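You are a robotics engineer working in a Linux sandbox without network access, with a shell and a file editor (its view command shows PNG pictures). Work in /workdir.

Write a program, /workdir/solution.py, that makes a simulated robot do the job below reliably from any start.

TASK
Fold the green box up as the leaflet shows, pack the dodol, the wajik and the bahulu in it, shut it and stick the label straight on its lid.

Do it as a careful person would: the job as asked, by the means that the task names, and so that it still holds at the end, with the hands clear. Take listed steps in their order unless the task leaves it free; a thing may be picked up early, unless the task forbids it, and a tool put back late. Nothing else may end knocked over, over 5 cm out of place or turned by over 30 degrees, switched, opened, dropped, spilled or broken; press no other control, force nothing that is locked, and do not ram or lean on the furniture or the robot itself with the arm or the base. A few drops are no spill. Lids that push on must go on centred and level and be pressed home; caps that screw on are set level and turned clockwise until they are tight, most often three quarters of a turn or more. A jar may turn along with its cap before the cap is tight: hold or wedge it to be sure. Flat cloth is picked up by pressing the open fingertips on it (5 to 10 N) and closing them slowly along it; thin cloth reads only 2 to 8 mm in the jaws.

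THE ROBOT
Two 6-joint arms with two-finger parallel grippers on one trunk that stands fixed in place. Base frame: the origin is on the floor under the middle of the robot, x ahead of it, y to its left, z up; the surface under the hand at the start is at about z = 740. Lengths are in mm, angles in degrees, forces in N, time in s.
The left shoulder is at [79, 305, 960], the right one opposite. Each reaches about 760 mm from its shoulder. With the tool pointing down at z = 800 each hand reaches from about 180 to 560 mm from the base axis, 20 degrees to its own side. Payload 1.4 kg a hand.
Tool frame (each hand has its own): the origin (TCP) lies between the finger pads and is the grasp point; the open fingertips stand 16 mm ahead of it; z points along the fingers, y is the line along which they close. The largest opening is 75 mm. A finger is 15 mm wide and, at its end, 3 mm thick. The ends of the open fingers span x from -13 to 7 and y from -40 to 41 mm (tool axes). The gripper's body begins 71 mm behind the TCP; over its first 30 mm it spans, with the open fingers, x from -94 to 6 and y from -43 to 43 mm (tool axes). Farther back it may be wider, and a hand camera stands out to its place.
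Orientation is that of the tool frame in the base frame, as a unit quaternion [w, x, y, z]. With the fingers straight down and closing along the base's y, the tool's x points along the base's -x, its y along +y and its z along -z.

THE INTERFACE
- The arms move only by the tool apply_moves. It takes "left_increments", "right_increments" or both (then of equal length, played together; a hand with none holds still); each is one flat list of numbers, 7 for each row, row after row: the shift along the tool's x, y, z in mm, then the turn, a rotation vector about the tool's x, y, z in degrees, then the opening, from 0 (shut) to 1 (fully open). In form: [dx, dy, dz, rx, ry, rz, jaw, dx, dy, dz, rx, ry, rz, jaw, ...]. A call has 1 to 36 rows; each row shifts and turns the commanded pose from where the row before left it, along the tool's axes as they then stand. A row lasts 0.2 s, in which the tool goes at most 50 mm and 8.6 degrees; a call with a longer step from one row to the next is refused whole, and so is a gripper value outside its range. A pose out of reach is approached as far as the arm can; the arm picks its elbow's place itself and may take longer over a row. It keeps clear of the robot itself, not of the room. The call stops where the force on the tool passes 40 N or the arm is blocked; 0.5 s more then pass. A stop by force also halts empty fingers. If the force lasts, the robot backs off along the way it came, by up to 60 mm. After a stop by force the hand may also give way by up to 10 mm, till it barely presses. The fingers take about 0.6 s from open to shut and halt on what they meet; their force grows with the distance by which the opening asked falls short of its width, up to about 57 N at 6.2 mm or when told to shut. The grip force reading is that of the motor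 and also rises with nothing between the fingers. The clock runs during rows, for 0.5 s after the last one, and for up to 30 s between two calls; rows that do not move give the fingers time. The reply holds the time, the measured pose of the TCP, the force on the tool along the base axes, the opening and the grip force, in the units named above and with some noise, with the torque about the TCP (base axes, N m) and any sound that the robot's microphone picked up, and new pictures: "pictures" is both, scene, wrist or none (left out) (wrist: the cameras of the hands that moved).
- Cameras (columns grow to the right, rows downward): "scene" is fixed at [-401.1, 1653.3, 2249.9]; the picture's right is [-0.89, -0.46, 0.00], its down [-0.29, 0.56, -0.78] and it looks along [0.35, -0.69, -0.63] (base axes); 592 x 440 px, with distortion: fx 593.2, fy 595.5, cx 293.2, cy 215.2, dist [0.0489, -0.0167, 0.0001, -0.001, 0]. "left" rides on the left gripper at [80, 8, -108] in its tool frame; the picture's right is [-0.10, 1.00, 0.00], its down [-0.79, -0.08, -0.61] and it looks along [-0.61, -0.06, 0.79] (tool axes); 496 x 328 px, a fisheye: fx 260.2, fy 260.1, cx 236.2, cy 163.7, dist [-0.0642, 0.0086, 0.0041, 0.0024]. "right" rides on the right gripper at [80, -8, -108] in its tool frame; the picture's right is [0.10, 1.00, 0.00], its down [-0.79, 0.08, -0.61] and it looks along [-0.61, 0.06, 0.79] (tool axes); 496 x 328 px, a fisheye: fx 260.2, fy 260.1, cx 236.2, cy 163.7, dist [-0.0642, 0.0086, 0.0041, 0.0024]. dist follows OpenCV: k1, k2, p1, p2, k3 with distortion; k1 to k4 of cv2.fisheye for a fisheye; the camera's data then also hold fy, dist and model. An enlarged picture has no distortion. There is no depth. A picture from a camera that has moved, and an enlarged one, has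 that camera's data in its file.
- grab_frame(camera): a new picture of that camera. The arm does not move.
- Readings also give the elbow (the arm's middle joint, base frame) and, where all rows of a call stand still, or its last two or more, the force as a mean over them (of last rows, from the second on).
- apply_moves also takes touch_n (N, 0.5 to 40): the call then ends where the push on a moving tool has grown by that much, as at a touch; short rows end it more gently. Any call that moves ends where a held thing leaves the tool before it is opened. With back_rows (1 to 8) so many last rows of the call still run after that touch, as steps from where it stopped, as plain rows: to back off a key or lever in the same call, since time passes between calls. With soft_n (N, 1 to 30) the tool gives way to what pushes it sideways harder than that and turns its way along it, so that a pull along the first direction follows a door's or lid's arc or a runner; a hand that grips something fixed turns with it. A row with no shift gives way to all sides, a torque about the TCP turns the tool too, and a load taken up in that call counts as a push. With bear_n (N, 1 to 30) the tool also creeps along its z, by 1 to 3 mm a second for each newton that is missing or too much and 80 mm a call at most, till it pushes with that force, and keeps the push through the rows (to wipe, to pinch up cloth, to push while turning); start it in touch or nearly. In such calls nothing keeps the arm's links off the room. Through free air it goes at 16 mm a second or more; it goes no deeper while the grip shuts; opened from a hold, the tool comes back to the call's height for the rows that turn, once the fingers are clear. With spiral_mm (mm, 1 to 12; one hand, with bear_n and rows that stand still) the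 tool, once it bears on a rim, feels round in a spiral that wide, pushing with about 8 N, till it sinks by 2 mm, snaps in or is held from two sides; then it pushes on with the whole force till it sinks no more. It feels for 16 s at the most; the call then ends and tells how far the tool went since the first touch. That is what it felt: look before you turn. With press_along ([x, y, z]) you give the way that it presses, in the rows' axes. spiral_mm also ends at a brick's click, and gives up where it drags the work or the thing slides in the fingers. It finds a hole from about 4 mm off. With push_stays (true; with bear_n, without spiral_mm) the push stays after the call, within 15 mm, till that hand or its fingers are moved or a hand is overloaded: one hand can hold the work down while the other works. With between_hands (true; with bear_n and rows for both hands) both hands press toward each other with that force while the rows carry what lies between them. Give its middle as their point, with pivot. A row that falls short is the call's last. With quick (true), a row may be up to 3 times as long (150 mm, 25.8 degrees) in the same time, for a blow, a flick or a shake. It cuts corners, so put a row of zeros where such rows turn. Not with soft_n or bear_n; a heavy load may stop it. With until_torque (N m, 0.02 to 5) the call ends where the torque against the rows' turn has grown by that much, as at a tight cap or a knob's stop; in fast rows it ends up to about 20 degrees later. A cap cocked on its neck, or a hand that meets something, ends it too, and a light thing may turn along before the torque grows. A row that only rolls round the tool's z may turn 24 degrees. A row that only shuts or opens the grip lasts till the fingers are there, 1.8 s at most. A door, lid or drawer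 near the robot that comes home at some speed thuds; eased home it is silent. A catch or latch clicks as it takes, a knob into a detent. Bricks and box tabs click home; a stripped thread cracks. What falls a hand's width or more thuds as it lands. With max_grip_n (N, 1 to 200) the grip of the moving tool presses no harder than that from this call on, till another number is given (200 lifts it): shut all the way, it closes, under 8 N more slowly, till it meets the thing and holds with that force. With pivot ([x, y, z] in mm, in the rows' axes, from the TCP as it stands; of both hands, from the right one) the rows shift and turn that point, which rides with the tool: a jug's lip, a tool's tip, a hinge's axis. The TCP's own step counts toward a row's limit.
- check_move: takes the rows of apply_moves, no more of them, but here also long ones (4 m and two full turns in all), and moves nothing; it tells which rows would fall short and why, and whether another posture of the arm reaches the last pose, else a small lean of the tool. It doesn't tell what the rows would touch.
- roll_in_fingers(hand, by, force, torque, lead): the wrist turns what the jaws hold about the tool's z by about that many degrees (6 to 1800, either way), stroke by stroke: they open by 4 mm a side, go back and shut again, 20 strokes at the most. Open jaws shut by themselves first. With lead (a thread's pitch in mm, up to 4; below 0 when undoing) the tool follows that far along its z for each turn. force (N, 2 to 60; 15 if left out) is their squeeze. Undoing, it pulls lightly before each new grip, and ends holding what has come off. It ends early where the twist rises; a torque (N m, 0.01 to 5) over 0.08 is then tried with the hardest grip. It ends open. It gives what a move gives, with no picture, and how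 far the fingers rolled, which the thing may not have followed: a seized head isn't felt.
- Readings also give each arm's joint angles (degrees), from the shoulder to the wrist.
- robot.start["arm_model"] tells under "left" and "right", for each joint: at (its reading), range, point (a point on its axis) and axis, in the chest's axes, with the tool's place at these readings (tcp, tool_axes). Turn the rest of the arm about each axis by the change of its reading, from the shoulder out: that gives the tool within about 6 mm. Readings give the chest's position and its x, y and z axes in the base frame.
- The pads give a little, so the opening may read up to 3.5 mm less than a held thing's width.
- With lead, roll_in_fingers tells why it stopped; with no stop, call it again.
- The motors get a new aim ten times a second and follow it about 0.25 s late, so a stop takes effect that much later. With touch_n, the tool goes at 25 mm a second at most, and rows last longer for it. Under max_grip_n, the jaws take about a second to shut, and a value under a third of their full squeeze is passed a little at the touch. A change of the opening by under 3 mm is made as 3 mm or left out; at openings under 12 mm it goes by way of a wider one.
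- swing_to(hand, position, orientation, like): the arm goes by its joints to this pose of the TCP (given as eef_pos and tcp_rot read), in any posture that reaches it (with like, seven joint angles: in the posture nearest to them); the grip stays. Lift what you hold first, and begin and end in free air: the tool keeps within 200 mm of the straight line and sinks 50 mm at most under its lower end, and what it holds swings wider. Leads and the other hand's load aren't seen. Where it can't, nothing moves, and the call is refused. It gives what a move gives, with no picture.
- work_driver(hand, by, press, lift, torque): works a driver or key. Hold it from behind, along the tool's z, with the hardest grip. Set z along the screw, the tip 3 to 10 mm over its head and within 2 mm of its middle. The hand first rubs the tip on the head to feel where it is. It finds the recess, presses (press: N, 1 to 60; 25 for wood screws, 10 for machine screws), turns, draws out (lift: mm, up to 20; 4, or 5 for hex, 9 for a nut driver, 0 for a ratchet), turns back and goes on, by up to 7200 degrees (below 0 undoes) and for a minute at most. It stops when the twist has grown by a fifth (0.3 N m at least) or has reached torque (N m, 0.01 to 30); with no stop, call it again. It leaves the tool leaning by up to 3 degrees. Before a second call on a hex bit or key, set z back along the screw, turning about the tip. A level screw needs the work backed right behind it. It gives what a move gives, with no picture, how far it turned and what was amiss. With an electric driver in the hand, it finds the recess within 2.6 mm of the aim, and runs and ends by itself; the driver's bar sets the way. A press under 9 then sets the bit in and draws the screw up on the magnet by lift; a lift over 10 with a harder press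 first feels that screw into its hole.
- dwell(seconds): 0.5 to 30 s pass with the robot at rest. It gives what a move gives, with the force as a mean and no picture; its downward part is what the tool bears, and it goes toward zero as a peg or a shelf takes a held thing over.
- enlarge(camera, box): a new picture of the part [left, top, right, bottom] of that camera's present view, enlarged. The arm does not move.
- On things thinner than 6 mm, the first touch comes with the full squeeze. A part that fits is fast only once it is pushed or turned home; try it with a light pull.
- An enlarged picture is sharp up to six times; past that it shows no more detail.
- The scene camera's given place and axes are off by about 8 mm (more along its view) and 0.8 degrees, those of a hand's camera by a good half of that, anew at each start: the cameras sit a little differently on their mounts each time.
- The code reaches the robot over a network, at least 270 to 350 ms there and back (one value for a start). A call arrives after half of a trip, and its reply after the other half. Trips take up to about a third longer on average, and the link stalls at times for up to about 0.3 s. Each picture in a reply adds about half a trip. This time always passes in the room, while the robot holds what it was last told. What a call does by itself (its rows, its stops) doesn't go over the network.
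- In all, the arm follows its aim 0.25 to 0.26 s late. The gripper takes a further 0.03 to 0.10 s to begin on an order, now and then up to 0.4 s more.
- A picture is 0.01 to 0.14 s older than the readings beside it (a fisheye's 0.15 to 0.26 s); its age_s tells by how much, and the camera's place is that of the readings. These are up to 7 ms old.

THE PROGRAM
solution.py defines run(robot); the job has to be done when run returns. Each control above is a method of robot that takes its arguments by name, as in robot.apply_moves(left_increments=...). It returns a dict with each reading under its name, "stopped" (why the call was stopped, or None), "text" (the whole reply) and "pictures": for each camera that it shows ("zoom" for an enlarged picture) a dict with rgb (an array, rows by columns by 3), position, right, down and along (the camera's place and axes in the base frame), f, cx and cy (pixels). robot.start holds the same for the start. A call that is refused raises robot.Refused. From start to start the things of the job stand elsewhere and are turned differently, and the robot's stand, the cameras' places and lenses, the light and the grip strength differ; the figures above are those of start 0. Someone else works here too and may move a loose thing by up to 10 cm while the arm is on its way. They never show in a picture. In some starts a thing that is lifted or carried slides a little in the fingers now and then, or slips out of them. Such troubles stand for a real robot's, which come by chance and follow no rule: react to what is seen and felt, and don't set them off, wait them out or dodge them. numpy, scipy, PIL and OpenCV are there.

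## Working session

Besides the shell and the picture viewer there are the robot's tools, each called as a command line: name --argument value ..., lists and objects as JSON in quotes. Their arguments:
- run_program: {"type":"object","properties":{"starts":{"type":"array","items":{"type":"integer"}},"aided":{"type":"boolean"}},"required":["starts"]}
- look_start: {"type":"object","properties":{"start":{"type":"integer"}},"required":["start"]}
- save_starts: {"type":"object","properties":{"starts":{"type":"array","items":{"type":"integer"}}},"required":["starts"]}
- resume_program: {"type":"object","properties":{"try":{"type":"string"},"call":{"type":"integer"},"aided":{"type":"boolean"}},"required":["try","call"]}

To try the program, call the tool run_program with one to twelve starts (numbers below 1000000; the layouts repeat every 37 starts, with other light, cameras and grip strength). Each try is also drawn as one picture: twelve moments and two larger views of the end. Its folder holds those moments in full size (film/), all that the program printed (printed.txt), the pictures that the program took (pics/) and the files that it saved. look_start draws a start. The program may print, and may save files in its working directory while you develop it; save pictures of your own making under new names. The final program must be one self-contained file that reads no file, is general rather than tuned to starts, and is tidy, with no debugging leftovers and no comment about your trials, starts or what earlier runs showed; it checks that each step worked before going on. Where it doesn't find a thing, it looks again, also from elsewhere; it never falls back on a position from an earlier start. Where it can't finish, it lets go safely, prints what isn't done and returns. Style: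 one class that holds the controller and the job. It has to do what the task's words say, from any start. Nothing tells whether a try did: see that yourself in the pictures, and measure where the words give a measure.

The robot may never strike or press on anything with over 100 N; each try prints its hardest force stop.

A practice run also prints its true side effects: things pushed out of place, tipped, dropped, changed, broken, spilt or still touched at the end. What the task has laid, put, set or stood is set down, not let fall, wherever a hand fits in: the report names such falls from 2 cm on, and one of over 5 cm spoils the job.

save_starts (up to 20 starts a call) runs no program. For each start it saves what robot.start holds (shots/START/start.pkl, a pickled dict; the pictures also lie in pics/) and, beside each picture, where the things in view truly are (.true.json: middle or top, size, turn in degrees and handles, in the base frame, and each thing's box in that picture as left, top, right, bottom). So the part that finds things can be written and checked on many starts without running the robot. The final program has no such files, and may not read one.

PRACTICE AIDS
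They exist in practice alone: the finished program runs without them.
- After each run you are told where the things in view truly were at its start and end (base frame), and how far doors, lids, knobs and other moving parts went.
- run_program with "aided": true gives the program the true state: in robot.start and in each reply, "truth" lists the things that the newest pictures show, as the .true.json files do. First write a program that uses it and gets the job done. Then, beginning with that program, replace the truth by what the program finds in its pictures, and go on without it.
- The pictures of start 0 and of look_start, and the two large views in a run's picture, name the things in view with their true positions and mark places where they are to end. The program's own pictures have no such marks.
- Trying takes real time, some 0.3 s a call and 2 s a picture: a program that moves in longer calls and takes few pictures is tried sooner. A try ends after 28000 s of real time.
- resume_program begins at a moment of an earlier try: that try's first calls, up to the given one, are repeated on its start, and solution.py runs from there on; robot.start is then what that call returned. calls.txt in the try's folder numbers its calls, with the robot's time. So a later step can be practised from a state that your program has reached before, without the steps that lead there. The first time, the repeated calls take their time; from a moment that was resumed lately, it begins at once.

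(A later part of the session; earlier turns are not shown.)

```bash
cd /workdir; cat > t86.py <<'EOF'
exec(open('/workdir/why.py').read())
import json,os
p=ck('046_start85',65)
rows={}
for f in sorted(glob.glob('runs/04[456]_start*/ck1_call*.pkl')):
    run=f.split('/')[1]; q=ck(run,1)
    if 'label' in q.things:
        L=q.things['label'][1]; n=int(run.split('start')[1])
        pl=q.peels()
        P(n%37,n,L[:2,3].round(),round(heading(L)),'edge',round(q.table_edge),len(pl),' '.join(f'{k[0][0]}{k[1]}:{j.cost:.0f}' for k,j in sorted(pl.items(),key=lambda x:x[1].cost)[:8]))
EOF
python3 t86.py | sort -n
```

```text
0 74 [ 359. -208.] -62 edge 176 11 r8:-26 r10:-22 r7:-19 r0:-15 l12:-10 r3:-8 r9:-7 r1:-6
1 38 [ 344. -259.] -61 edge 134 11 r8:-26 r10:-22 r7:-20 r0:-11 r9:-2 l12:4 r1:13 l13:17
1 75 [ 346. -258.] -60 edge 135 11 r8:-26 r10:-22 r7:-20 r0:-11 r9:-3 l12:5 l13:11 r1:13
2 39 [ 500. -442.] -125 edge 180 10 r7:-31 r0:-31 r8:-26 r1:-26 r2:-26 r3:-22 r10:-22 r4:-22
2 76 [ 502. -444.] -125 edge 178 10 r7:-31 r0:-31 r8:-26 r1:-26 r2:-26 r3:-22 r10:-22 r4:-22
3 40 [ 422. -334.] -129 edge 285 15 r0:-31 l0:-28 r1:-26 l1:-24 l9:-23 l11:-22 r3:-22 r2:-19
3 77 [ 423. -333.] -127 edge 285 16 r0:-31 l0:-28 l1:-26 r1:-26 l9:-23 l11:-22 r3:-22 r2:-19
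4 41 [ 534. -361.] -72 edge 184 10 r7:-31 r1:-26 r8:-26 r9:-26 r0:-23 r3:-22 r11:-22 r10:-22
5 42 [ 348. -302.] -94 edge 176 12 r3:-22 l12:-17 r10:-16 r1:-16 l11:-15 r0:-14 l13:-13 r7:-12
5 79 [ 348. -301.] -94 edge 176 12 r3:-22 l12:-17 r1:-16 r10:-16 l11:-15 r0:-14 l13:-13 r7:-12
6 43 [ 296. -340.] -89 edge 122 10 r8:-7 r10:-6 r7:2 l12:3 r0:6 l13:7 r3:8 r9:16
6 80 [ 296. -339.] -89 edge 124 10 r8:-7 r10:-6 r7:2 l12:3 r0:6 l13:8 r3:9 r9:16
7 44 [ 503. -370.] -96 edge 174 10 r7:-31 r0:-31 r8:-26 r1:-26 r2:-26 r9:-26 r3:-22 r10:-22
7 81 [ 501. -372.] -96 edge 173 10 r7:-31 r0:-31 r1:-26 r8:-26 r9:-26 r2:-26 r3:-22 r10:-22
8 45 [ 536. -316.] -104 edge 194 10 r0:-31 r7:-31 r1:-26 r8:-26 r2:-26 r3:-22 r10:-22 r4:-22
9 46 [ 356. -361.] -71 edge 147 8 r7:-29 r8:-26 r10:-22 r9:-5 r1:16 r11:21 r3:28 r12:34
10 47 [ 325. -293.] -114 edge 179 13 r1:-26 r3:-22 r0:-20 l9:-19 l12:-17 l11:-16 l13:-13 l3:-12
11 48 [ 249. -274.] -84 edge 132 0 
11 85 [ 249. -273.] -84 edge 128 0 
12 49 [ 571. -204.] -68 edge 237 12 r7:-31 r0:-31 r1:-26 r8:-26 r9:-26 r2:-25 r3:-22 r11:-22
12 86 [ 568. -200.] -69 edge 236 12 r0:-31 r7:-31 r8:-26 r1:-26 r9:-26 r2:-25 r3:-22 r11:-22
13 50 [ 440. -443.] -57 edge 232 6 r7:-31 r9:-26 r8:-25 r11:-20 r12:12 r13:42
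13 87 [ 440. -443.] -57 edge 234 6 r7:-31 r9:-26 r8:-25 r11:-20 r12:12 r13:42
14 51 [ 306. -343.] -126 edge 136 9 r1:-19 l1:-19 l3:-17 l12:-17 r0:-17 r3:-15 l11:-15 l13:-13
15 52 [ 544. -278.] -65 edge 278 10 r7:-31 r0:-28 r8:-26 r1:-26 r9:-26 r3:-22 r11:-22 r10:-22
16 53 [ 568. -240.] -126 edge 292 13 r0:-31 l0:-28 r2:-26 r1:-24 l9:-23 l1:-23 l2:-22 r4:-22
17 54 [ 380. -313.] -51 edge 174 6 r7:-31 r8:-26 r10:-19 r9:-17 r11:7 r12:35
18 55 [ 487. -331.] -64 edge 284 9 r7:-31 r8:-26 r9:-26 r10:-22 r1:-16 r3:-15 r11:-15 r12:-10
19 56 [ 543. -288.] -86 edge 221 11 r7:-31 r0:-31 r1:-26 r8:-26 r9:-26 r2:-26 r3:-22 r10:-22
20 57 [ 434. -319.] -114 edge 178 16 r0:-31 r1:-26 l9:-23 l11:-22 r3:-22 l1:-19 r2:-19 l3:-18
21 58 [ 489. -356.] -83 edge 189 10 r7:-31 r0:-29 r8:-26 r1:-25 r9:-24 r10:-22 r3:-22 r11:-19
22 59 [ 569. -339.] -129 edge 224 8 r0:-31 r2:-26 r1:-26 r4:-22 r10:-19 r8:-19 r5:-17 r6:-13
23 60 [ 497. -169.] -126 edge 228 17 l0:-31 l7:-31 r0:-31 l1:-26 l9:-26 l8:-26 r2:-26 l2:-22
24 61 [ 451. -274.] -102 edge 186 13 r0:-31 r1:-26 r7:-24 l9:-23 l11:-22 r3:-22 r10:-21 r8:-19
25 62 [ 419. -501.] -87 edge 221 9 r7:-31 r8:-26 r9:-25 r10:-22 r11:-13 r1:-12 r3:-10 r12:-4
26 63 [ 623. -286.] -67 edge 278 10 r7:-31 r0:-30 r1:-26 r9:-26 r8:-26 r3:-22 r11:-22 r10:-19
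```

```bash
cd /workdir; cat > t85.py <<'EOF'
exec(open('/workdir/why.py').read())
for run,k in (('046_start85',65),('045_start48',1)):
  p=ck(run,k); L=p.things['label'][1]
  flip,lean,slope,jaw=choices((1,-1),range(-90,91,9),(15,25,35,45,55,65,76,85),(26,44))
  turns = aimed(Y * cos(slope[:, None]) - Z * sin(slope[:, None]), X * flip[:, None]) @ spin(Y, lean)
  g=L@pose(turns,-25*Y)
  goals=np.stack([g@shift(0,0,-48),g@shift(0,0,-25),g,L@shift(0,0,30)@inv(L)@g,L@shift(0,0,85)@inv(L)@g],1)
  for h in HANDS:
    q,spare=p.motor_angles(h,goals); body=p.body(h,q,jaw[:,None]*np.array([1,1,1,0,0])); room=p.room(body,('label','feeder'))
    fg=p.gap(p.hand_balls(h,g,jaw)[:,:len(p.fingers)],{'f':p.obstacles['feeder']})
    sc=np.minimum(spare.min(1)-2,room.min(1))
    for v in np.argsort(-sc)[:10]: P(h,'flip',flip[v],'lean',lean[v],'slope',slope[v],'jaw',jaw[v],'spare',spare[v].round(),'room',room[v].round(),'fg',fg[v].round())
EOF
python3 t85.py
```

```text
left flip -1 lean -36 slope 85 jaw 26 spare [52. 44. 33. 26.  8.] room [21. 16.  8. 23. 23.] fg -8.0
left flip -1 lean -45 slope 85 jaw 26 spare [73. 74. 69. 66. 50.] room [18. 10.  5. 26. 30.] fg -8.0
left flip -1 lean -36 slope 85 jaw 44 spare [52. 44. 33. 26.  8.] room [13.  9. -0. 23. 23.] fg -7.0
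left flip -1 lean -54 slope 85 jaw 26 spare [59. 64. 70. 71. 76.] room [ 9.  5. -2. 19. 27.] fg -9.0
left flip -1 lean -36 slope 76 jaw 26 spare [60. 51. 39. 33. 15.] room [10.  3. -2. 11. 10.] fg -5.0
left flip -1 lean -45 slope 85 jaw 44 spare [73. 74. 69. 66. 50.] room [ 9.  2. -3. 26. 30.] fg -8.0
left flip -1 lean -54 slope 85 jaw 44 spare [59. 64. 70. 71. 76.] room [ 2. -4. -4. 19. 27.] fg -8.0
left flip -1 lean -63 slope 85 jaw 26 spare [48. 54. 57. 61. 64.] room [-1. -5. -6. 10. 32.] fg -10.0
left flip -1 lean -63 slope 85 jaw 44 spare [48. 54. 57. 61. 64.] room [-7. -7. -6. 10. 32.] fg -9.0
left flip -1 lean -45 slope 76 jaw 26 spare [70. 75. 69. 72. 57.] room [ 6. -2. -8. 18. 18.] fg -6.0
right flip -1 lean 27 slope 85 jaw 26 spare [21. 18. 14. 17. 23.] room [24. 17. 11. 21. 45.] fg -8.0
right flip -1 lean 36 slope 85 jaw 26 spare [26. 22. 18. 20. 21.] room [18. 13.  9. 16. 45.] fg -9.0
right flip -1 lean 63 slope 85 jaw 26 spare [16. 21. 27. 22. 11.] room [13. 11. 10. 11. 19.] fg -21.0
right flip -1 lean 54 slope 85 jaw 26 spare [21. 27. 29. 28. 15.] room [13. 10.  9. 12. 22.] fg -14.0
right flip -1 lean 18 slope 85 jaw 26 spare [18. 14. 10. 14. 23.] room [29. 21. 14. 30. 43.] fg -6.0
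right flip -1 lean 45 slope 85 jaw 26 spare [26. 27. 23. 24. 18.] room [15. 11.  8. 14. 32.] fg -10.0
right flip -1 lean 63 slope 85 jaw 44 spare [16. 21. 27. 22. 11.] room [ 9.  7.  6. 11. 19.] fg -21.0
right flip -1 lean 9 slope 85 jaw 44 spare [15. 11.  8. 12. 22.] room [23. 16.  6. 40. 42.] fg -5.0
right flip -1 lean 9 slope 85 jaw 26 spare [15. 11.  8. 12. 22.] room [31. 25. 15. 40. 42.] fg -5.0
right flip -1 lean 54 slope 85 jaw 44 spare [21. 27. 29. 28. 15.] room [ 8.  6.  5. 12. 22.] fg -14.0
left flip -1 lean -45 slope 85 jaw 26 spare [73. 74. 68. 65. 49.] room [19. 11.  5. 27. 30.] fg -8.0
left flip -1 lean -36 slope 85 jaw 26 spare [51. 43. 32. 25.  7.] room [22. 16. 10. 23. 23.] fg -8.0
left flip -1 lean -36 slope 85 jaw 44 spare [51. 43. 32. 25.  7.] room [14.  9.  1. 23. 23.] fg -7.0
left flip -1 lean -54 slope 85 jaw 26 spare [59. 64. 70. 72. 77.] room [10.  5. -1. 19. 26.] fg -9.0
left flip -1 lean -45 slope 85 jaw 44 spare [73. 74. 68. 65. 49.] room [10.  3. -1. 27. 30.] fg -8.0
left flip -1 lean -36 slope 76 jaw 26 spare [59. 50. 38. 32. 14.] room [11.  4. -2. 10. 10.] fg -5.0
left flip -1 lean -54 slope 85 jaw 44 spare [59. 64. 70. 72. 77.] room [ 3. -3. -2. 19. 26.] fg -8.0
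left flip -1 lean -63 slope 85 jaw 26 spare [48. 54. 57. 61. 65.] room [-0. -4. -5. 10. 33.] fg -10.0
left flip -1 lean -63 slope 85 jaw 44 spare [48. 54. 57. 61. 65.] room [-6. -6. -5. 10. 33.] fg -9.0
left flip -1 lean -45 slope 76 jaw 26 spare [70. 74. 69. 71. 56.] room [ 6. -1. -7. 17. 17.] fg -6.0
right flip -1 lean 27 slope 85 jaw 26 spare [22. 18. 14. 17. 23.] room [24. 16. 10. 20. 45.] fg -8.0
right flip -1 lean 18 slope 85 jaw 26 spare [18. 14. 10. 14. 23.] room [29. 21. 13. 29. 43.] fg -6.0
right flip -1 lean 36 slope 85 jaw 26 spare [26. 22. 18. 20. 21.] room [17. 13.  8. 16. 44.] fg -9.0
right flip -1 lean 63 slope 85 jaw 26 spare [16. 21. 27. 22. 11.] room [12. 10.  8. 10. 18.] fg -21.0
right flip -1 lean 54 slope 85 jaw 26 spare [21. 27. 29. 28. 15.] room [13.  9.  7. 11. 22.] fg -14.0
right flip -1 lean 45 slope 85 jaw 26 spare [26. 27. 24. 24. 18.] room [14. 11.  7. 13. 31.] fg -10.0
right flip -1 lean 9 slope 85 jaw 26 spare [15. 12.  8. 12. 23.] room [31. 25. 14. 40. 42.] fg -5.0
right flip -1 lean 9 slope 85 jaw 44 spare [15. 12.  8. 12. 23.] room [23. 16.  5. 40. 42.] fg -5.0
right flip -1 lean -18 slope 85 jaw 26 spare [12. 11.  7. 12. 19.] room [29. 23. 13. 37. 43.] fg -6.0
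right flip 1 lean 0 slope 85 jaw 26 spare [15. 11.  7. 12. 23.] room [30. 22.  9. 38. 42.] fg -4.0
```

```bash
cd /workdir; cat > e1.py <<'EOF'
from ed import edit
edit('50_pack.py',
 ('(45, 35, 55, 65, 76)','(45, 35, 55, 65, 76, 83)'),
 ('places, grips, _, kinds, costs = self.label_grips((inv','places, grips, slopes, kinds, costs = self.label_grips((inv'),
 ('on=[to(places @ grips)], pinch=[to(jaw=22, rows=2), to(places @ grips @ shift(0, 0, -1), jaw=0, rows=4)],',
  '''on=[to(places @ grips @ shift(np.outer(slopes > 80, 3 * Z)))],
                         pinch=[to(jaw=22, rows=2), to(places @ grips @ shift(0, 0, -1), jaw=0, rows=4)],'''),
 ('''            peels = self.peels()
''','''            peels = self.peels()
            if not peels:
                raise Snag("the label can't be taken")
'''),
 ('''        for share, draw in zip(*choices((1, 0), (1, 0, -0.6))):
            step = self.peel_step(draw)
            margin = share * self.margins.get(step.title, 0)
''','''        for leeway, draw in zip(*choices((0, 8, 99), (1, 0, -0.6))):
            step = self.peel_step(draw)
            margin = max(self.margins.get(step.title, 0) - leeway, -7 if leeway > 8 else 0)
'''),
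 ('''            lay = self.lay_step(dict.fromkeys(self.peels(), 0))
''','''            peels = self.peels()
            lay = self.lay_step(dict.fromkeys(peels, 0))
'''),
 ('step.needs = [lay] * (self.slack < 12)','step.needs = [lay] if peels and self.slack < 12 else []'))
EOF
PYTHONPATH=. python3 e1.py; ./mk.sh x2; cat > t85.py <<'EOF'
exec(open('/workdir/why.py').read())
for run,k in (('046_start85',65),('046_start87',63),('046_start75',60)):
  k=max(int(f.split('ck')[-1].split('_')[0]) for f in glob.glob(f'runs/{run}/ck*'))
  p=ck(run,k); peels=p.peels(); P(run,{(k[0][0],int(k[1])):(round(j.cost),int(p.label_grips(np.eye(4)[None])[2][j.index])) for k,j in peels.items()})
  step=p.lay_step({hold: job.cost for hold, job in peels.items()})
  for x in (320,380,440):
    row=''
    for yaw in (-133,-90,-50):
      for y in (160,120,80,40,0,-40,-80,-120,-160):
        step.held=False; row+=' '+('L' if p.arrange(step,planar(x,y,yaw)) else '.')
      row+='   |'
    P(x,row)
EOF
python3 t85.py; cd sim; for a in "dict(wing=93,lid=0,tuck=58)" "dict(wing=93,lid=4,tuck=58)"; do TAG=a N=3 timeout 200 python3 s7.py shut_lid "$a" "(431,39,-128)" 2>&1 | tail -25; done
```

```text
046_start85 {('r', 9): (42, 83), ('r', 2): (42, 83), ('r', 8): (41, 83), ('r', 7): (32, 83)}
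320  L L L L L L L L L   | L L L L L L L L L   | L L L L L L L L L   |
380  . . L L L L L L L   | L L L L L L L L L   | L L L L L L L L L   |
440  . . . L L L L L L   | L L L L L L L L L   | L L L L L L L L L   |
046_start87 {('r', 13): (42, 76), ('r', 12): (12, 65), ('r', 11): (-20, 45), ('r', 9): (-26, 45), ('r', 7): (-31, 45), ('r', 8): (-24, 45)}
320  L L L L L L L L L   | L L L L L L L L L   | L L L L L L L L L   |
380  L L L L L L L L L   | L L L L L L L L L   | L L L L L L L L L   |
440  L L L L L L L L L   | L L L L L L L L L   | L L L L L L L L L   |
046_start75 {('r', 11): (4, 65), ('r', 8): (-26, 45), ('r', 9): (-26, 45), ('r', 7): (-31, 45)}
320  L L L L L L L . .   | . L L L L L L L L   | L L L L L L L L L   |
380  L L L L L L L . .   | . . . L L L L L .   | L L L L L L L L .   |
440  . L L L L L L L .   | . . . . . . L L L   | L L L L L L L . L   |
a 61 {'lid': (51, 54), 'tuck': (81, 80)} moved [-2.  7. -1.] [[-54.0, -0.0, 12.0], [1.0, 1.0, 12.0], [56.0, 1.0, 12.0]]
a 61 {'lid': (51, 54), 'tuck': (77, 76)} moved [ 3.  2. -2.] [[-54.0, 1.0, 12.0], [1.0, 2.0, 12.0], [57.0, 2.0, 12.0]]
```

```bash
cd /workdir/sim; cat s7.py
```

```text
"""s7.py what state place xs"""
from tr import *
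what, more, place = sys.argv[1], eval(sys.argv[2]), eval(sys.argv[3])
p, r = fresh(9, dict(pre7, top=80, inner=100, **more), place, int(os.environ.get('SEED', 0)))
p.unsure = {k: v for k, v in p.unsure.items() if k in ('lid', 'tuck', 'left wing', 'right wing')}
xs = eval(sys.argv[4]) if len(sys.argv) > 4 else (-54, 0, 54)
for x, k in zip(xs, prog.SWEETS):
    a = r.m.jnt_qposadr[r.m.body(k).jntadr[0]]; P = inv(p.offset) @ p.box @ planar(x, 1, 0, 12.3); r.d.qpos[a:a + 3] = P[:3, 3] / 1e3; r.d.qpos[a + 3:a + 7] = Rotation.from_matrix(P[:3, :3]).as_quat()[[3, 0, 1, 2]]; p.note(k, p.box @ planar(np.sign(round(x / 20)) * 53, 1, 0, 0))
for g in range(r.m.ngeom):
    if r.m.geom(g).name.startswith('table'): r.m.geom_friction[g, 0] = float(os.environ.get('MU', .3)); r.m.geom_priority[g] = 1
def sw():
    B = planar(*prog.true_place(p)); return [(inv(B) @ p.offset @ np.r_[r.d.body(k).xpos * 1e3, 1])[:3].round().tolist() for k in prog.SWEETS]
for i in range(int(os.environ.get('N', 2))):
    b0 = prog.true_place(p); p.angles['lid'] = p.now('lid') + float(os.environ.get('EL', -1)); p.angles['back'] = 89.5; t0 = p.now('tuck')
    try:
        if getattr(p, what)(): break
    except Exception: print(traceback.format_exc()[-300:])
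    print(os.environ.get('TAG'), p.robot.n, {prog.short(k): (round(p.angles[k]), round(p.now(k))) for k in ('lid', 'tuck')}, 'moved', (prog.true_place(p) - b0).round(), sw())
    if p.now('tuck') > t0 + 8: break
keep(r)
```

```bash
cd /workdir; for r in 045_start38 045_start41 045_start43 045_start47 045_start49 045_start53 045_start54 045_start55 045_start57 045_start62 045_start63 046_start45 046_start56 046_start75 046_start77 046_start79 046_start80 046_start81 046_start85 046_start87; do echo $r; grep -E "^(JOB|job|.*shut the lid)" runs/$r/out.txt | head -0; ./sq.sh $r 130 | grep -E "fold the tuck|shut the lid" | head -4; done 2>/dev/null | head -80; ./fl.sh 046_start85 'shut the lid' 16 200 | head -40
```

```text
045_start38
2182 fold the tuck r [414 119 -122] NONE c808 | tuck=51(50) !SNAG NOSTEP !SNAG NOSTEP
045_start41
1645 fold the tuck l [402 -137 -64] NONE c638 | tuck=58(59)
1709 shut the lid l [372 -116 -49] c654 | lid=85(75)
045_start43
045_start47
1810 fold the tuck r [431 120 -84] NONE c669 | tuck=55(55)
1885 shut the lid l [392 80 -61] | front=69(90) tuck=56(44) !SNAG the box is not as it was | front=68(90) lid=1(0) tuck=58(44)
1896 shut the lid l [443 75 -43] c693 | front=68(89) lid=89(88) | front=68(89) back=111(90)
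045_start49
045_start53
1660 fold the tuck r [457 -19 -131] c633 | tuck=56(56)
1706 shut the lid r [456 -17 -129] c643 | lid=21(18)
1762 shut the lid r [428 -0 -128] c668 | lid=90(91)
045_start54
1597 fold the tuck r [414 142 -97] NONE c632 | tuck=55(55)
1670 shut the lid l [361 161 -57] c649 | lid=81(80) lw=96(92)
045_start55
1626 fold the tuck r [400 48 -129] c640 | tuck=51(50)
1714 shut the lid r [427 -82 -138] c656 | front=94(89) lid=79(91) tuck=98(89)
045_start57
1474 fold the tuck r [470 147 -98] NONE c554 NONE | tuck=34(36) !SNAG NOSTEP !SNAG NOSTEP !SNAG NOSTEP
1561 shut the lid r [449 72 -124] c584 !SNAG the right hand can't reach there NONE NONE | lid=92(67) tuck=90(21) NONE | lid=94(47)
045_start62
2239 fold the tuck l [446 7 -54] c830 | tuck=56(56)
045_start63
1753 fold the tuck l [503 -74 -47] NONE c694 | tuck=45(46) !SNAG NOSTEP
1811 fold the tuck l [529 -54 -46] c707 | tuck=50(52) !SNAG NOSTEP !SNAG NOSTEP
1884 shut the lid l [480 28 -47] c729 | front=93(89) back=87(91) lid=79(76) tuck=107(100)
046_start45
1757 fold the tuck l [411 -76 -57] c666 | tuck=54(54)
1825 shut the lid l [415 -77 -50] c683 | lid=89(77) tuck=90(100)
046_start56
1841 fold the tuck l [421 -113 -51] NONE c681 | tuck=48(51)
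1925 shut the lid l [356 -26 -51] c698 | lid=21(19)
1976 shut the lid l [329 -40 -54] c721 | lid=50(50)
2020 shut the lid r [325 -41 -54] c747 | lid=57(62)
046_start75
1948 fold the tuck r [436 85 -127] NONE c747 | tuck=48(48)
1991 shut the lid r [445 80 -127] c756 | lid=89(91)
046_start77
1793 fold the tuck r [466 46 -129] NONE c665 | tuck=50(53)
1865 shut the lid r [431 39 -128] c682 | lid=89(91)
046_start79
1620 fold the tuck r [430 130 -115] NONE c642 | tuck=56(55)
1704 shut the lid r [338 25 -117] c659 | lid=59(58)
1751 shut the lid l [326 27 -116] c685 | lid=56(63)
1791 shut the lid l [334 18 -116] c706 | lid=52(51) tuck=95(89)
046_start80
1699 fold the tuck l [459 -109 -62] NONE c668 | tuck=52(53)
1762 shut the lid l [415 -102 -47] c685 | lid=48(47)
1800 shut the lid r [415 -99 -48] c708 | lid=48(48)
1842 shut the lid r [431 -87 -48] c730 | lid=46(48) tuck=88(83)
046_start81
1808 fold the tuck l [437 -145 -67] NONE c696 | tuck=48(50) !SNAG NOSTEP !SNAG NOSTEP
1898 shut the lid l [365 -102 -67] c720 | lid=89(91)
046_start85
1624 fold the tuck r [440 155 -108] NONE c620 | tuck=59(60) !SNAG NOSTEP !SNAG NOSTEP !SNAG NOSTEP
1717 shut the lid r [426 92 -132] c646 | lid=25(22) !SNAG NOSTEP | lid=25(22) !SNAG NOSTEP !SNAG NOSTEP | lid=25(22)
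1791 shut the lid r [406 106 -134] c679 | lid=64(61) !SNAG NOSTEP | tuck=102(106) !SNAG NOSTEP | tuck=100(106) !SNAG NOSTEP | tuck
1850 shut the lid l [404 105 -133] c711 | lid=90(91)
046_start87
1768 fold the tuck r [438 31 -130] c690 | tuck=49(50)
1819 shut the lid r [452 20 -130] c699 | lid=13(12)
1865 shut the lid r [434 29 -128] c720 | lid=89(91)
=== shut the lid by right t=1717.5 cost -20 along [-4.7 -2.1 -8.6] box [ 426.8   92.9 -132. ] 
  look right [645] 95 0.76 m4 [ 428.    92.6 -132.1]  
[646] near t=1727.1 | r tip[ 42.1  57.5 191.6] err[ 0.6  1.7 -4.4] F[-1.8  0.2  0.4] w74.9 g0 B433,93,741,-132,0 bw=89.9 tf=58.2
[649] over t=1732.3 | r tip[ 41.   21.  152.5] err[-0.2  4.3  5.7] F[ 0.9 -0.1  4.6] w53.1 g0 B433,93,741,-132,0 bw=91.0 l=10.2 tf=98.2
[652] wedge t=1736.5 | r tip[ 38.3  21.2 129.3] err[-2.9  2.8  5.4] F[-0.3  0.6  4. ] w32.0 g2 B431,95,741,-132,0 bw=91.2 l=12.4 tf=140.7
[653] down t=1740.5 | r tip[42.4  1.4 82.9] err[ 1.4 11.8  7.3] F[-1.6  0.3 10.4] w32.6 g5 B423,100,741,-134,0 bw=91.2 l=40.6 tf=148.8
[657] f-10 t=1745.1 | r tip[42.   0.9 81.7] err[ 1.1 11.3  6.1] F[ 1.8  1.6 12.7] w32.6 g6 B423,100,741,-134,0 bw=91.2 l=42.0 tf=148.7
[659] f-13 t=1752.7 | r tip[41.7  0.7 81.9] err[ 0.8 11.1  6.4] F[-0.7 -0.8 15.6] w33.0 g7 B423,100,741,-134,0 bw=91.2 l=42.1 tf=148.7
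[661] f-12 t=1763.1 | r tip[ 44.  -10.1  86.9] err[ 3.3 29.9 16.9] F[ 3.8  1.  26.7] w74.9 g0 B418,101,742,-131,0 bw=89.6 l=16.4 tf=108.8
[662] leave t=1765.8 | r tip[ 40.4 -35.7 136.9] err[-0.5  4.6 -3. ] F[ 0.5 -0.2 -1.3] w74.9 g0 B409,108,741,-134,0 bw=91.1 l=21.5 tf=89.6
[664] away t=1769.7 | r tip[ 41.4  56.8 237. ] err[-0.3  1.2 -2. ] F[-0.6 -0.2  0.1] w74.9 g0 B409,108,741,-134,0 bw=91.1 l=21.5 tf=89.6
  look right [666] 145 0.75 m1 [ 405.5  108.3 -133.9] NEW lid=25(22)~0.9
SNAG no step can be done with the box where it is
  look left [669] 189 0.95 m1 [ 405.7  106.8 -134.2] NEW lid=25(22)~0.7
SNAG no step can be done with the box where it is
  look left [672] 179 0.90 m1 [ 405.1  106.7 -134.3] NEW 
```

```bash
cd /workdir/sim; sed -i 's/^what, more, place = /prog.WEDGE_PRESS = float(os.environ.get("WP", prog.WEDGE_PRESS))\nwhat, more, place = /' s7.py; cat tr.py | head -40; for wp in 0 7.5; do (WP=$wp TAG=wp$wp N=1 timeout 200 python3 s7.py shut_lid "dict(wing=93,lid=0,tuck=58)" "(431,39,-128)" > /tmp/o$wp.txt 2>&1 &) ; done; sleep 25; tail -n 30 /tmp/o0.txt /tmp/o7.5.txt; ls -t | head
```

```text
"""Harness for single-step trials: from tr import *; p, r = fresh(start, angles, place)"""
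import sys, os, time, pickle, traceback
os.environ['OPENBLAS_NUM_THREADS'] = '1'; sys.path.insert(0, '/workdir/sim'); import sim
from sim import *
d = '/workdir/sim/out/run_start9_' + os.environ.get('TAG', 't'); os.makedirs(d, exist_ok=True); os.chdir(d); open('prog.py', 'w').write(open('/workdir/solution.py').read()); sys.path.insert(0, d)
import prog
pre2 = dict(front=82); pre3 = dict(pre2, tuck=22); pre4 = dict(pre3, back=63, tuck=21); pre5 = dict(pre4, back=85); pre6 = dict(pre5, front_ear=70, back_ear=70)
pre6b = dict(pre6, inner=38, top=8); pre7 = dict(pre6, outer=90, top=90, inner=90, front=88, back=88, front_ear=90, back_ear=90); pre8 = dict(pre7, wing=86); pre9 = dict(pre8, tuck=88)
def fresh(n, angles, place, seed=0, clear=True):
    state, r, calls = pickle.load(open(f'/workdir/sim/out/run_start{n}/ck0.pkl', 'rb')); p = prog.Dev(r)
    p.__dict__.update({a: b for a, b in state.items() if a not in ('robot', 'panels', 'edges', 'hand', 'fingers', 'radii', 'rim')}); p.robot.n = calls; p.random = np.random.default_rng(seed)
    r.film = True; r.log = prog.OUT; [vars(a).setdefault('adrift', False) for a in p.arms.values()]
    for name, v in angles.items():
        name = name.replace('_', ' ')
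        for m in [name] if name in p.angles else ['left ' + name, 'right ' + name]: p.angles[m] = v; i = r.cn.index(m); r.d.qpos[r.ca[i]] = np.radians(v); r.rest[i] = v; p.unsure[m] = 3.
    for h in HANDS: p.park(h)
    r.m.jnt_range[r.m.joint('tuck').id][1] = np.radians(160)
    f = .13 / sum(r.m.body(k).mass[0] for k in p.panels)
    for k in p.panels: b = r.m.body(k).id; r.m.body_inertia[b] *= f; r.m.body_mass[b] *= f
    for k in prog.SWEETS: b = r.m.body(k).id; r.m.body_inertia[b] *= .02 / r.m.body_mass[b]; r.m.body_mass[b] = .02
    def setb(body, P): a = r.m.jnt_qposadr[r.m.body(body).jntadr[0]]; r.d.qpos[a:a + 3] = P[:3, 3] / 1e3; r.d.qpos[a + 3:a + 7] = Rotation.from_matrix(P[:3, :3]).as_quat()[[3, 0, 1, 2]]
    r.setb = setb if False else None
    P = planar(*place, 740.05); setb('floor', inv(p.offset) @ P)
    if clear:
        for i, k in enumerate(prog.SWEETS): setb(k, planar(300 + 100 * i, 800, 0, 749.1)); p.note(k, None)
    r.d.qvel[:] = 0; mj.mj_forward(r.m, r.d); r.idle(1); p.box_places.append(np.array(place, float)); p.touched = True; p.adjust(); p.wait(.5); p.inspect('left', {})
    return p, r
def do(p, step, move=False):
    job = p.arrange(step, p.box)
    if not job: return None
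    b0 = prog.true_place(p); ok = 'ok'
    try: job.step.run(job)
    except prog.Snag as e: ok = str(e)[:30]; p.recover(e)
    p.wait(.5); return job, ok, prog.true_place(p) - b0
def keep(r): pickle.dump(r.frames, open('frames.pkl', 'wb'))
def resume(n, k, tag=''):
    state, r, calls = pickle.load(open(f'/workdir/sim/out/run_start{n}{tag}/ck{k}.pkl', 'rb')); p = prog.Dev(r)
    p.__dict__.update({a: b for a, b in state.items() if a not in ('robot', 'panels', 'edges', 'hand', 'fingers', 'radii', 'rim')}); p.robot.n = calls; r.film = True; r.log = prog.OUT
    return p, r
def show(views, name='/workdir/v/f.png', cols=3):
==> /tmp/o0.txt <==
wp0 61 {'lid': (53, 54), 'tuck': (73, 74)} moved [ 5.  0. -1.] [[-54.0, -1.0, 12.0], [1.0, -1.0, 12.0], [56.0, 1.0, 12.0]]

==> /tmp/o7.5.txt <==
wp7.5 61 {'lid': (51, 54), 'tuck': (81, 80)} moved [-2.  7. -1.] [[-54.0, -0.0, 12.0], [1.0, 1.0, 12.0], [56.0, 1.0, 12.0]]
out
s7.py
s6.py
par.py
sim.py
s5.py
s4.py
tr.py
s3.py
t2.py
```

```bash
cd /workdir/sim; for t in wp0 wp7.5; do grep -E "^(===|\[)" out/run_start9_$t/out.txt | cut -c1-200 | tail -12; done; cd ..; ./fl.sh 046_start77 'shut the lid' 12 200 | head -14;  ./fl.sh 046_start87 'shut the lid' 9 200 | head -24
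```

```text
=== shut the lid by right t=95.6 cost -21 along [-4.7 -2.1 -8.6] box [ 432.2   37.5 -128.1] 
[47] near t=104.1 | r tip[ 17.6  57.1 198.3] err[-0.8 -3.4 -0.6] F[-12.3   6.6   4.8] w75.0 g0 B426,29,741,-127,0 bw=88.0 fw=88.0 lbe=90.0 lfe=90.0 liw=100.0 llw=93.0 low=89.9 lwt=80.1 rbe=90.0 rfe=90
[49] over t=107.9 | r tip[ 19.4  19.8 149. ] err[1.  2.4 0.5] F[-6.5  3.7  5.5] w52.4 g1 B426,29,741,-127,0 bw=89.2 fw=88.1 lbe=90.0 lfe=90.0 liw=99.9 llw=93.0 low=89.8 lwt=80.1 l=13.4 rbe=90.0 rfe=90
[52] wedge t=112.4 | r tip[ 18.3   8.9 130.1] err[-0.1 -9.7  5.2] F[-9.8  2.4  6.3] w33.2 g2 B426,30,741,-127,0 bw=89.2 fw=88.1 lbe=90.0 lfe=90.0 liw=99.9 llw=93.0 low=89.8 lwt=80.1 l=27.6 rbe=90.0 rf
[53] down t=116.4 | r tip[ 18.2 -17.9  78.5] err[-0.1 -6.2  3.1] F[-0.9 -3.1 12.7] w33.7 g7 B430,27,741,-126,0 bw=89.2 fw=88.0 lbe=90.0 lfe=90.0 liw=99.9 llw=90.3 low=89.8 lwt=80.1 l=72.9 rbe=90.0 rfe
[56] home t=122.8 | r tip[ 17.1 -33.5  66.4] err[-1.3  7.9 -3.7] F[-3.2  2.2 13.1] w75.0 g0 B437,23,741,-127,0 bw=89.3 fw=84.9 lbe=90.0 lfe=90.2 liw=99.9 llw=90.3 low=89.7 lwt=80.1 l=92.6 rbe=90.0 rfe
[57] press t=124.5 | r tip[ 17.1 -33.2  66.3] err[-1.3  8.3 -3.9] F[-3.6  2.1 19. ] w75.1 g1 B437,23,741,-127,0 bw=89.3 fw=84.8 lbe=90.0 lfe=90.2 liw=99.9 llw=90.3 low=89.7 lwt=80.1 l=92.6 rbe=90.0 rf
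[59] leave t=132.2 | r tip[ 17.9 -38.7 141.7] err[-0.6  2.6  1.6] F[ 0.   0.  -3.7] w75.0 g0 B431,30,741,-129,0 bw=89.2 fw=84.4 lbe=90.0 lfe=89.6 liw=100.5 llw=92.8 low=89.6 lwt=79.5 l=54.2 rbe=90.0 r
[60] away t=135.3 | r tip[ 18.6  61.4 242.2] err[0.2 0.9 0.3] F[17.  -9.  -9.1] w75.0 g0 B431,30,741,-129,0 bw=89.2 fw=84.4 lbe=90.0 lfe=89.6 liw=100.5 llw=92.8 low=89.6 lwt=79.5 l=54.2 rbe=90.0 rfe=8
=== shut the lid by right t=95.6 cost -21 along [-4.7 -2.1 -8.6] box [ 432.2   37.5 -128.1] 
[47] near t=104.1 | r tip[ 17.6  57.1 198.3] err[-0.8 -3.4 -0.6] F[-12.3   6.6   4.8] w75.0 g0 B426,29,741,-127,0 bw=88.0 fw=88.0 lbe=90.0 lfe=90.0 liw=100.0 llw=93.0 low=89.9 lwt=80.1 rbe=90.0 rfe=90
[49] over t=107.9 | r tip[ 19.4  19.8 149. ] err[1.  2.4 0.5] F[-6.5  3.7  5.5] w52.4 g1 B426,29,741,-127,0 bw=89.2 fw=88.1 lbe=90.0 lfe=90.0 liw=99.9 llw=93.0 low=89.8 lwt=80.1 l=13.4 rbe=90.0 rfe=90
[52] wedge t=112.4 | r tip[ 19.4  11.6 120.5] err[ 1.1 -7.1 -4.5] F[-11.2   2.5   6.9] w33.2 g3 B426,30,741,-127,0 bw=89.2 fw=88.1 lbe=90.0 lfe=90.0 liw=99.9 llw=93.0 low=89.8 lwt=80.1 l=30.1 rbe=90.0
[53] down t=116.4 | r tip[ 20.5 -14.4  75.6] err[ 2.1 -2.7  0.2] F[-1.4 -1.9 12.1] w33.5 g6 B426,29,741,-127,0 bw=89.2 fw=88.0 lbe=90.0 lfe=90.0 liw=99.9 llw=90.3 low=89.8 lwt=80.1 l=73.1 rbe=90.0 rfe
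[56] home t=122.8 | r tip[ 18.6 -34.   66.7] err[ 0.2  7.4 -3.4] F[-2.2  2.  13.6] w75.0 g0 B429,28,741,-127,0 bw=89.3 fw=85.9 lbe=90.0 lfe=90.0 liw=99.9 llw=90.3 low=89.8 lwt=80.2 l=92.6 rbe=90.0 rfe
[57] press t=124.5 | r tip[ 18.5 -33.7  66.6] err[ 0.1  7.8 -3.5] F[-2.8  1.9 19.5] w75.1 g1 B429,28,741,-127,0 bw=89.3 fw=85.7 lbe=90.0 lfe=90.0 liw=99.9 llw=90.3 low=89.8 lwt=80.1 l=92.6 rbe=90.0 rf
[59] leave t=132.2 | r tip[ 17.8 -38.8 141.7] err[-0.6  2.5  1.6] F[ 0.1 -0.1 -3.7] w75.0 g0 B424,36,741,-129,0 bw=89.2 fw=85.2 lbe=90.0 lfe=89.6 liw=100.1 llw=92.8 low=89.7 lwt=79.9 l=54.0 rbe=90.0 r
[60] away t=135.3 | r tip[ 18.6  61.4 242.2] err[0.2 0.9 0.3] F[17.  -9.  -9.1] w75.0 g0 B424,36,741,-129,0 bw=89.2 fw=85.2 lbe=90.0 lfe=89.6 liw=100.1 llw=92.8 low=89.7 lwt=79.9 l=54.0 rbe=90.0 rfe=8
=== shut the lid by right t=1865.1 cost -18 along [-4.7 -2.1 -8.6] box [ 431.9   39.  -128.5] 
  look right [681] 106 0.83 m4 [ 432.8   38.9 -128.6]  
[682] near t=1874.6 | r tip[ 42.1  60.2 200.8] err[0.4 0.7 0. ] F[-2.   0.9  0.5] w74.9 g0 B437,48,741,-128,0 bw=89.8 l=1.3 tf=53.3
[683] over t=1877.5 | r tip[ 41.5  19.2 150.5] err[-0.2  3.2  5.4] F[0.  0.3 4.4] w52.6 g1 B437,48,741,-128,0 bw=91.2 l=13.1 tf=97.5
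[686] wedge t=1881.4 | r tip[ 39.6  18.1 128.5] err[-2.2  0.3  6.4] F[-0.6  1.2  4.6] w33.1 g2 B436,50,741,-128,0 bw=91.2 l=16.2 tf=139.0
[687] down t=1885.5 | r tip[ 39.7 -14.1  73.2] err[-2.1 -3.2 -0.5] F[-2.3 -1.2  7. ] w33.5 g5 B434,51,741,-129,0 bw=91.2 l=71.5 tf=144.3
[691] home t=1892.5 | r tip[ 50.1 -38.3  64.8] err[ 8.3  2.2 -3.2] F[ 1.2  0.8 15.1] w74.9 g0 B427,43,741,-128,0 bw=91.1 l=91.5 tf=88.1
[693] press t=1894.7 | r tip[ 51.  -37.9  63.7] err[ 9.2  2.5 -4.3] F[ 0.7 -0.4 20.5] w74.9 g0 B427,43,741,-128,0 bw=91.1 l=91.5 tf=88.1
[696] leave t=1903.7 | r tip[ 40.7 -39.6 136.7] err[-0.8  1.4 -1.3] F[ 0.1 -0.7 -1.5] w74.9 g0 B427,43,741,-128,0 bw=91.0 l=90.8 tf=88.8
[698] away t=1907.3 | r tip[ 40.3  57.9 241.7] err[-1.2 -1.2 -2.1] F[ 1.7 -0.7 -1.2] w74.9 g0 B427,43,741,-128,0 bw=91.0 l=90.8 tf=88.8
  look right [700] 146 0.88 m4 [ 426.4   32.3 -129.2] NEW lid=89(91)~0.8
=== press the lid home by left t=1907.3 cost -33 along [  0.   0. -10.] box [ 426.4   32.3 -129.2] 
=== shut the lid by right t=1819.3 cost -18 along [-4.7 -2.1 -8.6] box [ 452.1   20.4 -130.4] 
  look right [698] 126 0.86 m6 [ 450.6   21.9 -130.9]  
[699] near t=1830.5 | r tip[ 42.4  56.5 200.1] err[-0.4 -0.2 -1.8] F[-1.9  1.6  1.2] w75.0 g0 B451,15,741,-132,0 bw=91.2 l=1.6 tf=49.5
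[702] over t=1835.3 | r tip[ 42.3  18.  149.3] err[-0.9  4.4  4.4] F[ 0.8 -0.4  3.6] w53.0 g1 B451,15,741,-132,0 bw=91.2 l=14.0 tf=99.1
[706] wedge t=1840.3 | r tip[ 40.8  18.4 125.6] err[-2.5  2.9  2.9] F[-2.3  1.7  3.3] w33.0 g2 B445,21,741,-133,0 bw=91.2 l=8.7 tf=145.1
[707] down t=1844.3 | r tip[44.9 -5.5 83.6] err[1.3 6.8 8.4] F[ 0.4 -1.5 11.4] w33.5 g4 B436,25,741,-134,0 bw=91.2 l=40.2 tf=147.7
[711] f-10 t=1848.4 | r tip[44.8 -3.4 83.6] err[1.2 8.8 8.3] F[ 0.4 -1.  14.7] w33.8 g6 B436,25,741,-134,0 bw=91.2 l=40.8 tf=147.4
[713] f-13 t=1855.8 | r tip[45.  -3.2 83.5] err[1.4 9.  8.2] F[-0.2 -2.  16.8] w33.8 g7 B435,25,741,-134,0 bw=91.2 l=40.9 tf=147.4
[715] f-0 t=1865.8 | r tip[ 48.7  -0.4 175. ] err[ 5.7  6.6 -7.6] F[-0.  -0.4 -1.3] w75.0 g0 B434,24,741,-129,0 bw=89.3 l=12.3 tf=76.0
```

```bash
cd /workdir; (T=300 ./dr.sh "[11]" - - > /tmp/d1.txt 2>&1 &); cd sim; cat > s8.py <<'EOF'
from tr import *
p, r = fresh(9, dict(pre7, top=80, inner=100, wing=90, lid=91, tuck=90), eval(sys.argv[1]), 0)
p.unsure = {k: v for k, v in p.unsure.items() if k in ('lid', 'tuck')}
for g in range(r.m.ngeom):
    if r.m.geom(g).name.startswith('table'): r.m.geom_friction[g, 0] = .3; r.m.geom_priority[g] = 1
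for i in range(3):
    step=p.lay_step({('right',7):0}); step.held=False
    try: p.shove(step)
    except Exception: print(traceback.format_exc()[-600:])
    print(prog.true_place(p).round(), p.box_places[-2:], p.robot.n)
EOF
TAG=sh timeout 200 python3 s8.py "(440,120,-130)"; grep -E "^(===|\[)" out/run_start9_sh/out.txt | cut -c1-130 | tail -12; cd ..; ./st.sh 22 2 3 | tail -5; sleep 20; cat /tmp/d1.txt | cut -c1-1500
```

```text
[ 358.   20. -130.] [array([ 355.9,   16.6, -129.8]), array([ 358.1,   20.4, -129.7])] 52
[ 338.  -10. -124.] [array([ 334.2,  -11.7, -123.7]), array([ 336.6,  -12.2, -123.4])] 61
[ 371.  -29. -117.] [array([ 371.1,  -32.5, -117.4]), array([ 367.2,  -28.3, -117. ])] 69
=== push the box by left t=95.6 cost -30 along [  0.   0. -10.] box [ 439.   116.4 -129.8] to [ 355.9   16.6 -129.8]
[47] near t=102.8 | l tip[-108.9    0.8   34.9] err[ 0.2  0.8 -0.1] F[-8.6 12.2 -1. ] w75.0 g0 B433,110,741,-129,0 bw=89.2 fw=88.3
[49] leave t=109.5 | l tip[-120.9   -0.    90.4] err[ 0.2 -0.   0.3] F[ 1.4 -1.5 -4. ] w75.0 g0 B353,9,741,-129,0 bw=89.2 fw=88.3 
=== push the box by left t=112.2 cost -30 along [  0.   0. -10.] box [ 358.1   20.4 -129.7] to [ 334.2  -11.7 -123.7]
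[56] near t=117.9 | l tip[-108.9    0.5   34.7] err[ 0.2  0.5 -0.4] F[-4.  10.1 -1.5] w75.0 g0 B353,9,741,-129,0 bw=89.2 fw=88.3 l
[58] leave t=122.2 | l tip[-120.8   -0.2   90.2] err[ 0.2 -0.2  0.2] F[ 1.1 -1.1 -4.2] w75.0 g0 B333,-20,741,-123,0 bw=89.2 fw=88.
=== push the box by right t=125.3 cost -26 along [ 0.  -2.6 -9.7] box [ 336.6  -12.2 -123.4] to [ 371.1  -32.5 -117.4]
[66] near t=138.4 | r tip[ -0.7 -73.9  32.7] err[ 0.2 -0.8 -0.2] F[ 3.9 -1.3  1.8] w75.0 g0 B333,-20,741,-123,0 bw=89.2 fw=88.3 lb
[68] leave t=142.9 | r tip[ -0.6 -83.8  90.4] err[-0.6 -0.   0.6] F[ 1.1  0.6 -3.8] w75.0 g0 B366,-39,741,-116,0 bw=89.2 fw=89.2 l
22 robot 146 s; real 74 s; calls 60
steps 3 fold
END Over()
[60] end t=145.9 B359,-53,741,-90,0 liw=25.3 riw=26.4
```

```bash
cd /workdir; cat st.sh mk.sh dr.sh; cat src/99_run.py; sleep 45; cat /tmp/d1.txt | cut -c1-1800; sed -n 1,80p ex/x2.py
```

```text
#!/bin/bash
# st.sh start steps: a short stand-in run of solution.py
cd /workdir; cp solution.py /tmp/keep.py; echo "STEPS = ${2:-3}" >> solution.py; timeout 400 python3 sim/go.py $1; cp /tmp/keep.py solution.py
grep -v '  look' sim/out/run_start$1/out.txt | cut -c1-150 | tail -${3:-6}
#!/bin/bash
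# mk.sh [experiment]: builds solution.py
cd /workdir
if [ -z "$1" ]; then cat src/*.py > solution.py; elif [ $1 = x2 ]; then cat src/[0-8]*.py ex/dev.py ex/x2.py ex/res.py > solution.py; else cat src/[0-8]*.py ex/dev.py ex/x2.py ex/res.py ex/$1.py > solution.py; fi
python3 -m pyflakes solution.py 2>/dev/null; python3 -c "import ast;ast.parse(open('solution.py').read())"
#!/bin/bash
# dr.sh "starts" from stop
cd /workdir; python3 -c "print(*$1,sep='\n')" | xargs -P2 -I{} timeout ${T:-240} python3 dry.py "[{}]" $2 $3 > v/dry.txt 2>&1; sort -n v/dry.txt


def run(robot):
    Packer(robot).work()
11 [ 369.  140. -171.] edge 160 | 44 steps 11 slides 1444s cpu 151 |  Lli Lt Lf Ff >334,118,-110 Lri >331,128,-124 liftlid >298,129,-132 !is >323,118,-146 Pb Plbe Plfe >369,96,-131 Prbe >386,106,-138 Prfe Fli raiseleft rollleft >419,91,-129 Fri >423,106,-124 raiseright rollright putdodol putwajik putwajik makeroom putbahulu Pthedodolin Pthewajikin >449,63,-95 bendlwat-18 bendrwat-18 >447,103,-119 Fthet >337,37,-113 shutlid presslidhome laylabel presslabelon done
import glob
def _begin(s, job):
    c = vars(s).setdefault('count', {}); key = job.step.title
    if key.split()[0] in ('roll', 'raise', 'shut', 'lift', 'bend', 'push'): c[key] = c.get(key, 0) + (1 if key[:4] in 'roll shut' else .4)
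    g = job.step.goals[job.index, 0]
    say(f"=== {job.step.title} by {job.hand} t={s.reply['t']} cost {job.cost:.0f} along {g[:3, 2] * 10} box {s.box_places[-1]}", 'to %s' % np.r_[job.way[-1, :2, 3], heading(job.way[-1])] if hasattr(job, 'way') else ''); Packer.begin(s, job)
def _play(s, job, phase, **o):
    Packer.play(s, job, phase, **o); phase = phase if isinstance(phase, str) else 'f%.0f' % phase[0]['force'][2]; s.state(phase, job.hand, *([job.holder.hand] if job.holding else []))
    if re.search(SNAP, job.step.title + ':' + phase): zoom(s, s.where(job.hand)[:3, 3], job.step.title + ':' + phase)
def zoom(s, point, tag='', half=46):
    if SIM(s): return
    c = s.robot.start['pictures']['scene']; u, v = np.clip(project(c, carry(inv(camera_pose(c)), point)), 50, (540, 390))
    r = s.robot.enlarge(camera='scene', box=[int(u - half), int(v - half * .75), int(u + half), int(v + half * .75)])
    im = cv2.resize(r['pictures']['zoom']['rgb'][..., ::-1], (400, 300), interpolation=cv2.INTER_AREA); cv2.putText(im, f'{s.robot.n} {tag}', (4, 14), 0, .45, (0, 255, 255), 1); cv2.imwrite(f'z{s.robot.n:04d}.png', im)
Dev.begin, Dev.play = _begin, _play
SNAP = '^(roll|raise|bend|peel|lay|shut|push the).*:(push|over|down|squeeze|leave|on|off|home|press|away)'
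def _recover(s, e): say('SNAG', e); Packer.recover(s, e)
Dev.recover = _recover
def print(*a): pass
def SIM(p): return 'err' in vars(p.robot.r)
def _fit_mount(p, view):
    if not SIM(p): return Packer.fit_mount(p, view)
    h = view.hand; a = p.arms[h]
    a.mean[12:18] = a.learnt[12:18] = p.robot.r.err[h][12:18] + p.random.normal(0, 1, 6) * np.repeat((.08, .5), 3); a.weight[12:18, 12:18] = np.diag(np.repeat((.1, .6), 3) ** -2.)
Dev.fit_mount = _fit_mount
def true_pose_of(p, name, z=TABLE):
    t = p.robot.truth[name]; return vars(p).get('offset', np.eye(4)) @ planar(*t['centre'][:2], t['yaw'], z)
def report_things(p):
    for name, (far, place) in [*p.things.items(), *((k, (0, p.box @ v)) for k, v in p.packed.items())]:
        key = {'feeder': 'label feeder'}.get(name, name)
        if key in p.robot.truth:
            d = inv(true_pose_of(p, key)) @ place; say(f'   thing {name} far {far:.0f} at {place[:2, 3]} {heading(place):.0f} off {d[:2, 3]} {wrap(2 * heading(d)) / 2:.1f}')
def start_up(p):
    p.get_bearings(); t = p.robot.truth['green box']; p.offset = p.box @ inv(planar(*t['centre'][:2], t['yaw']))
    say('edge', p.table_edge, 'offset', p.offset[:2, 3], heading(p.offset), 't', p.reply['t']); report_things(p)
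def checkpoint(p, k):
    if SIM(p):
        v, p.views = p.views, []; log = p.robot.r.__dict__.pop('log', None)
        pickle.dump((p.__dict__ | dict(robot=None), p.robot.r, p.robot.n), open(f'ck{k}.pkl', 'wb')); p.views = v; p.robot.r.log = log
    else: pickle.dump((p.__dict__ | dict(robot=None, views=[]), p.robot.start, p.robot.truth, p.robot.n), open(f'ck{k}_call{p.robot.n}.pkl', 'wb')); p.dump()
def true_place(s):
    M = true_pose_of(s, 'green box'); return np.r_[M[:2, 3], heading(M)]
def TN(n): return 'green box ' + {'front': 'front wall', 'back': 'back wall', 'tuck': 'tuck flap'}.get(n, n.replace('inner', 'inner wall').replace('outer', 'outer wall').replace('top', 'wall top').replace('wing', 'lid wing'))
def _inspect(s, h, after, *more):
    s.robot.lately = set(); Packer.inspect(s, h, after, *more); ok = s.unseen == 0; off = wrap(s.box_places[-1] - true_place(s))
    fresh = [n for n in list(s.panels)[1:] if TN(n) in s.robot.lately]
    bad = {n: (round(s.angles[n]), round(s.now(n))) for n in fresh if 'top' not in n and abs(s.flap_angle(n) - s.now(n) - (s.now(n.replace('inner', 'top')) if 'inner' in n else 0)) > 9 + 5 * ('wing' in n or 'ear' in n)}
    if norm(off * (1, 1, 3)) > 12 and 'green box' in s.robot.lately: bad['place'] = off
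    if bad or not ok: say('   INSPECT', ok, bad)
    if bad and CHEAT:
        s.angles.update({n: s.now(n) for n in fresh}); s.unsure = dict.fromkeys(s.unsure, 2.)
        if 'place' in bad: s.box_places.append(true_place(s)); s.adjust(); s.touched = True; s.look(h)
    return ok
CHEAT = False
def _anchor(s, h):
    a = s.read_pose(h); t = s.reply['t']; Packer.anchor(s, h); say('   ANCHOR', h, s.arms[h].adrift, six(inv(a) @ s.read_pose(h)), s.reply['t'] - t)
Dev.anchor = _anchor
Dev.inspect = _inspect
class Over(BaseException): pass
PATIENCE = 9999
def _persist(s, lack, one_try, tries):
    def f():
        s.k = vars(s).get('k', 0) + 1; checkpoint(s, s.k); say(f'steps {s.k} {lack}')
        if s.reply['t'] > LIMIT or s.k > STEPS or max([0, *vars(s).get('count', {}).values()]) > REPEAT: raise Over
        try: return one_try()
        except (Snag, Over): raise
        except Exception: say(traceback.format_exc()); s.errors = vars(s).get('errors', 0) + 1; raise Snag('error') if s.errors < 3 else Over
    Packer.persist(s, lack, f, tries)
Dev.persist = _persist
def stages(p):
    p.persist('fold', p.fold_tray, 75); say('TRAY DONE')
    for name in SWEETS: p.persist(name, lambda: p.pack(name), 12); report_things(p)
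    with suppress(Snag): p.persist('snug', p.close_ranks, 7)
    try: p.persist('shut', p.shut_lid, 20)
    except (Snag, Over) as e:
        say('SHUT FAILED', repr(e)); p.count = {}
        if p.angles['lid'] < 70: raise
    p.persist('label', p.stick_label, 14); p.persist('stay', p.shut_lid, 3); p.inspect('left', {'lid': 90}); say('ALL DONE')
def experiment(p, first=0):
    if not first: start_up(p); checkpoint(p, 0)
```

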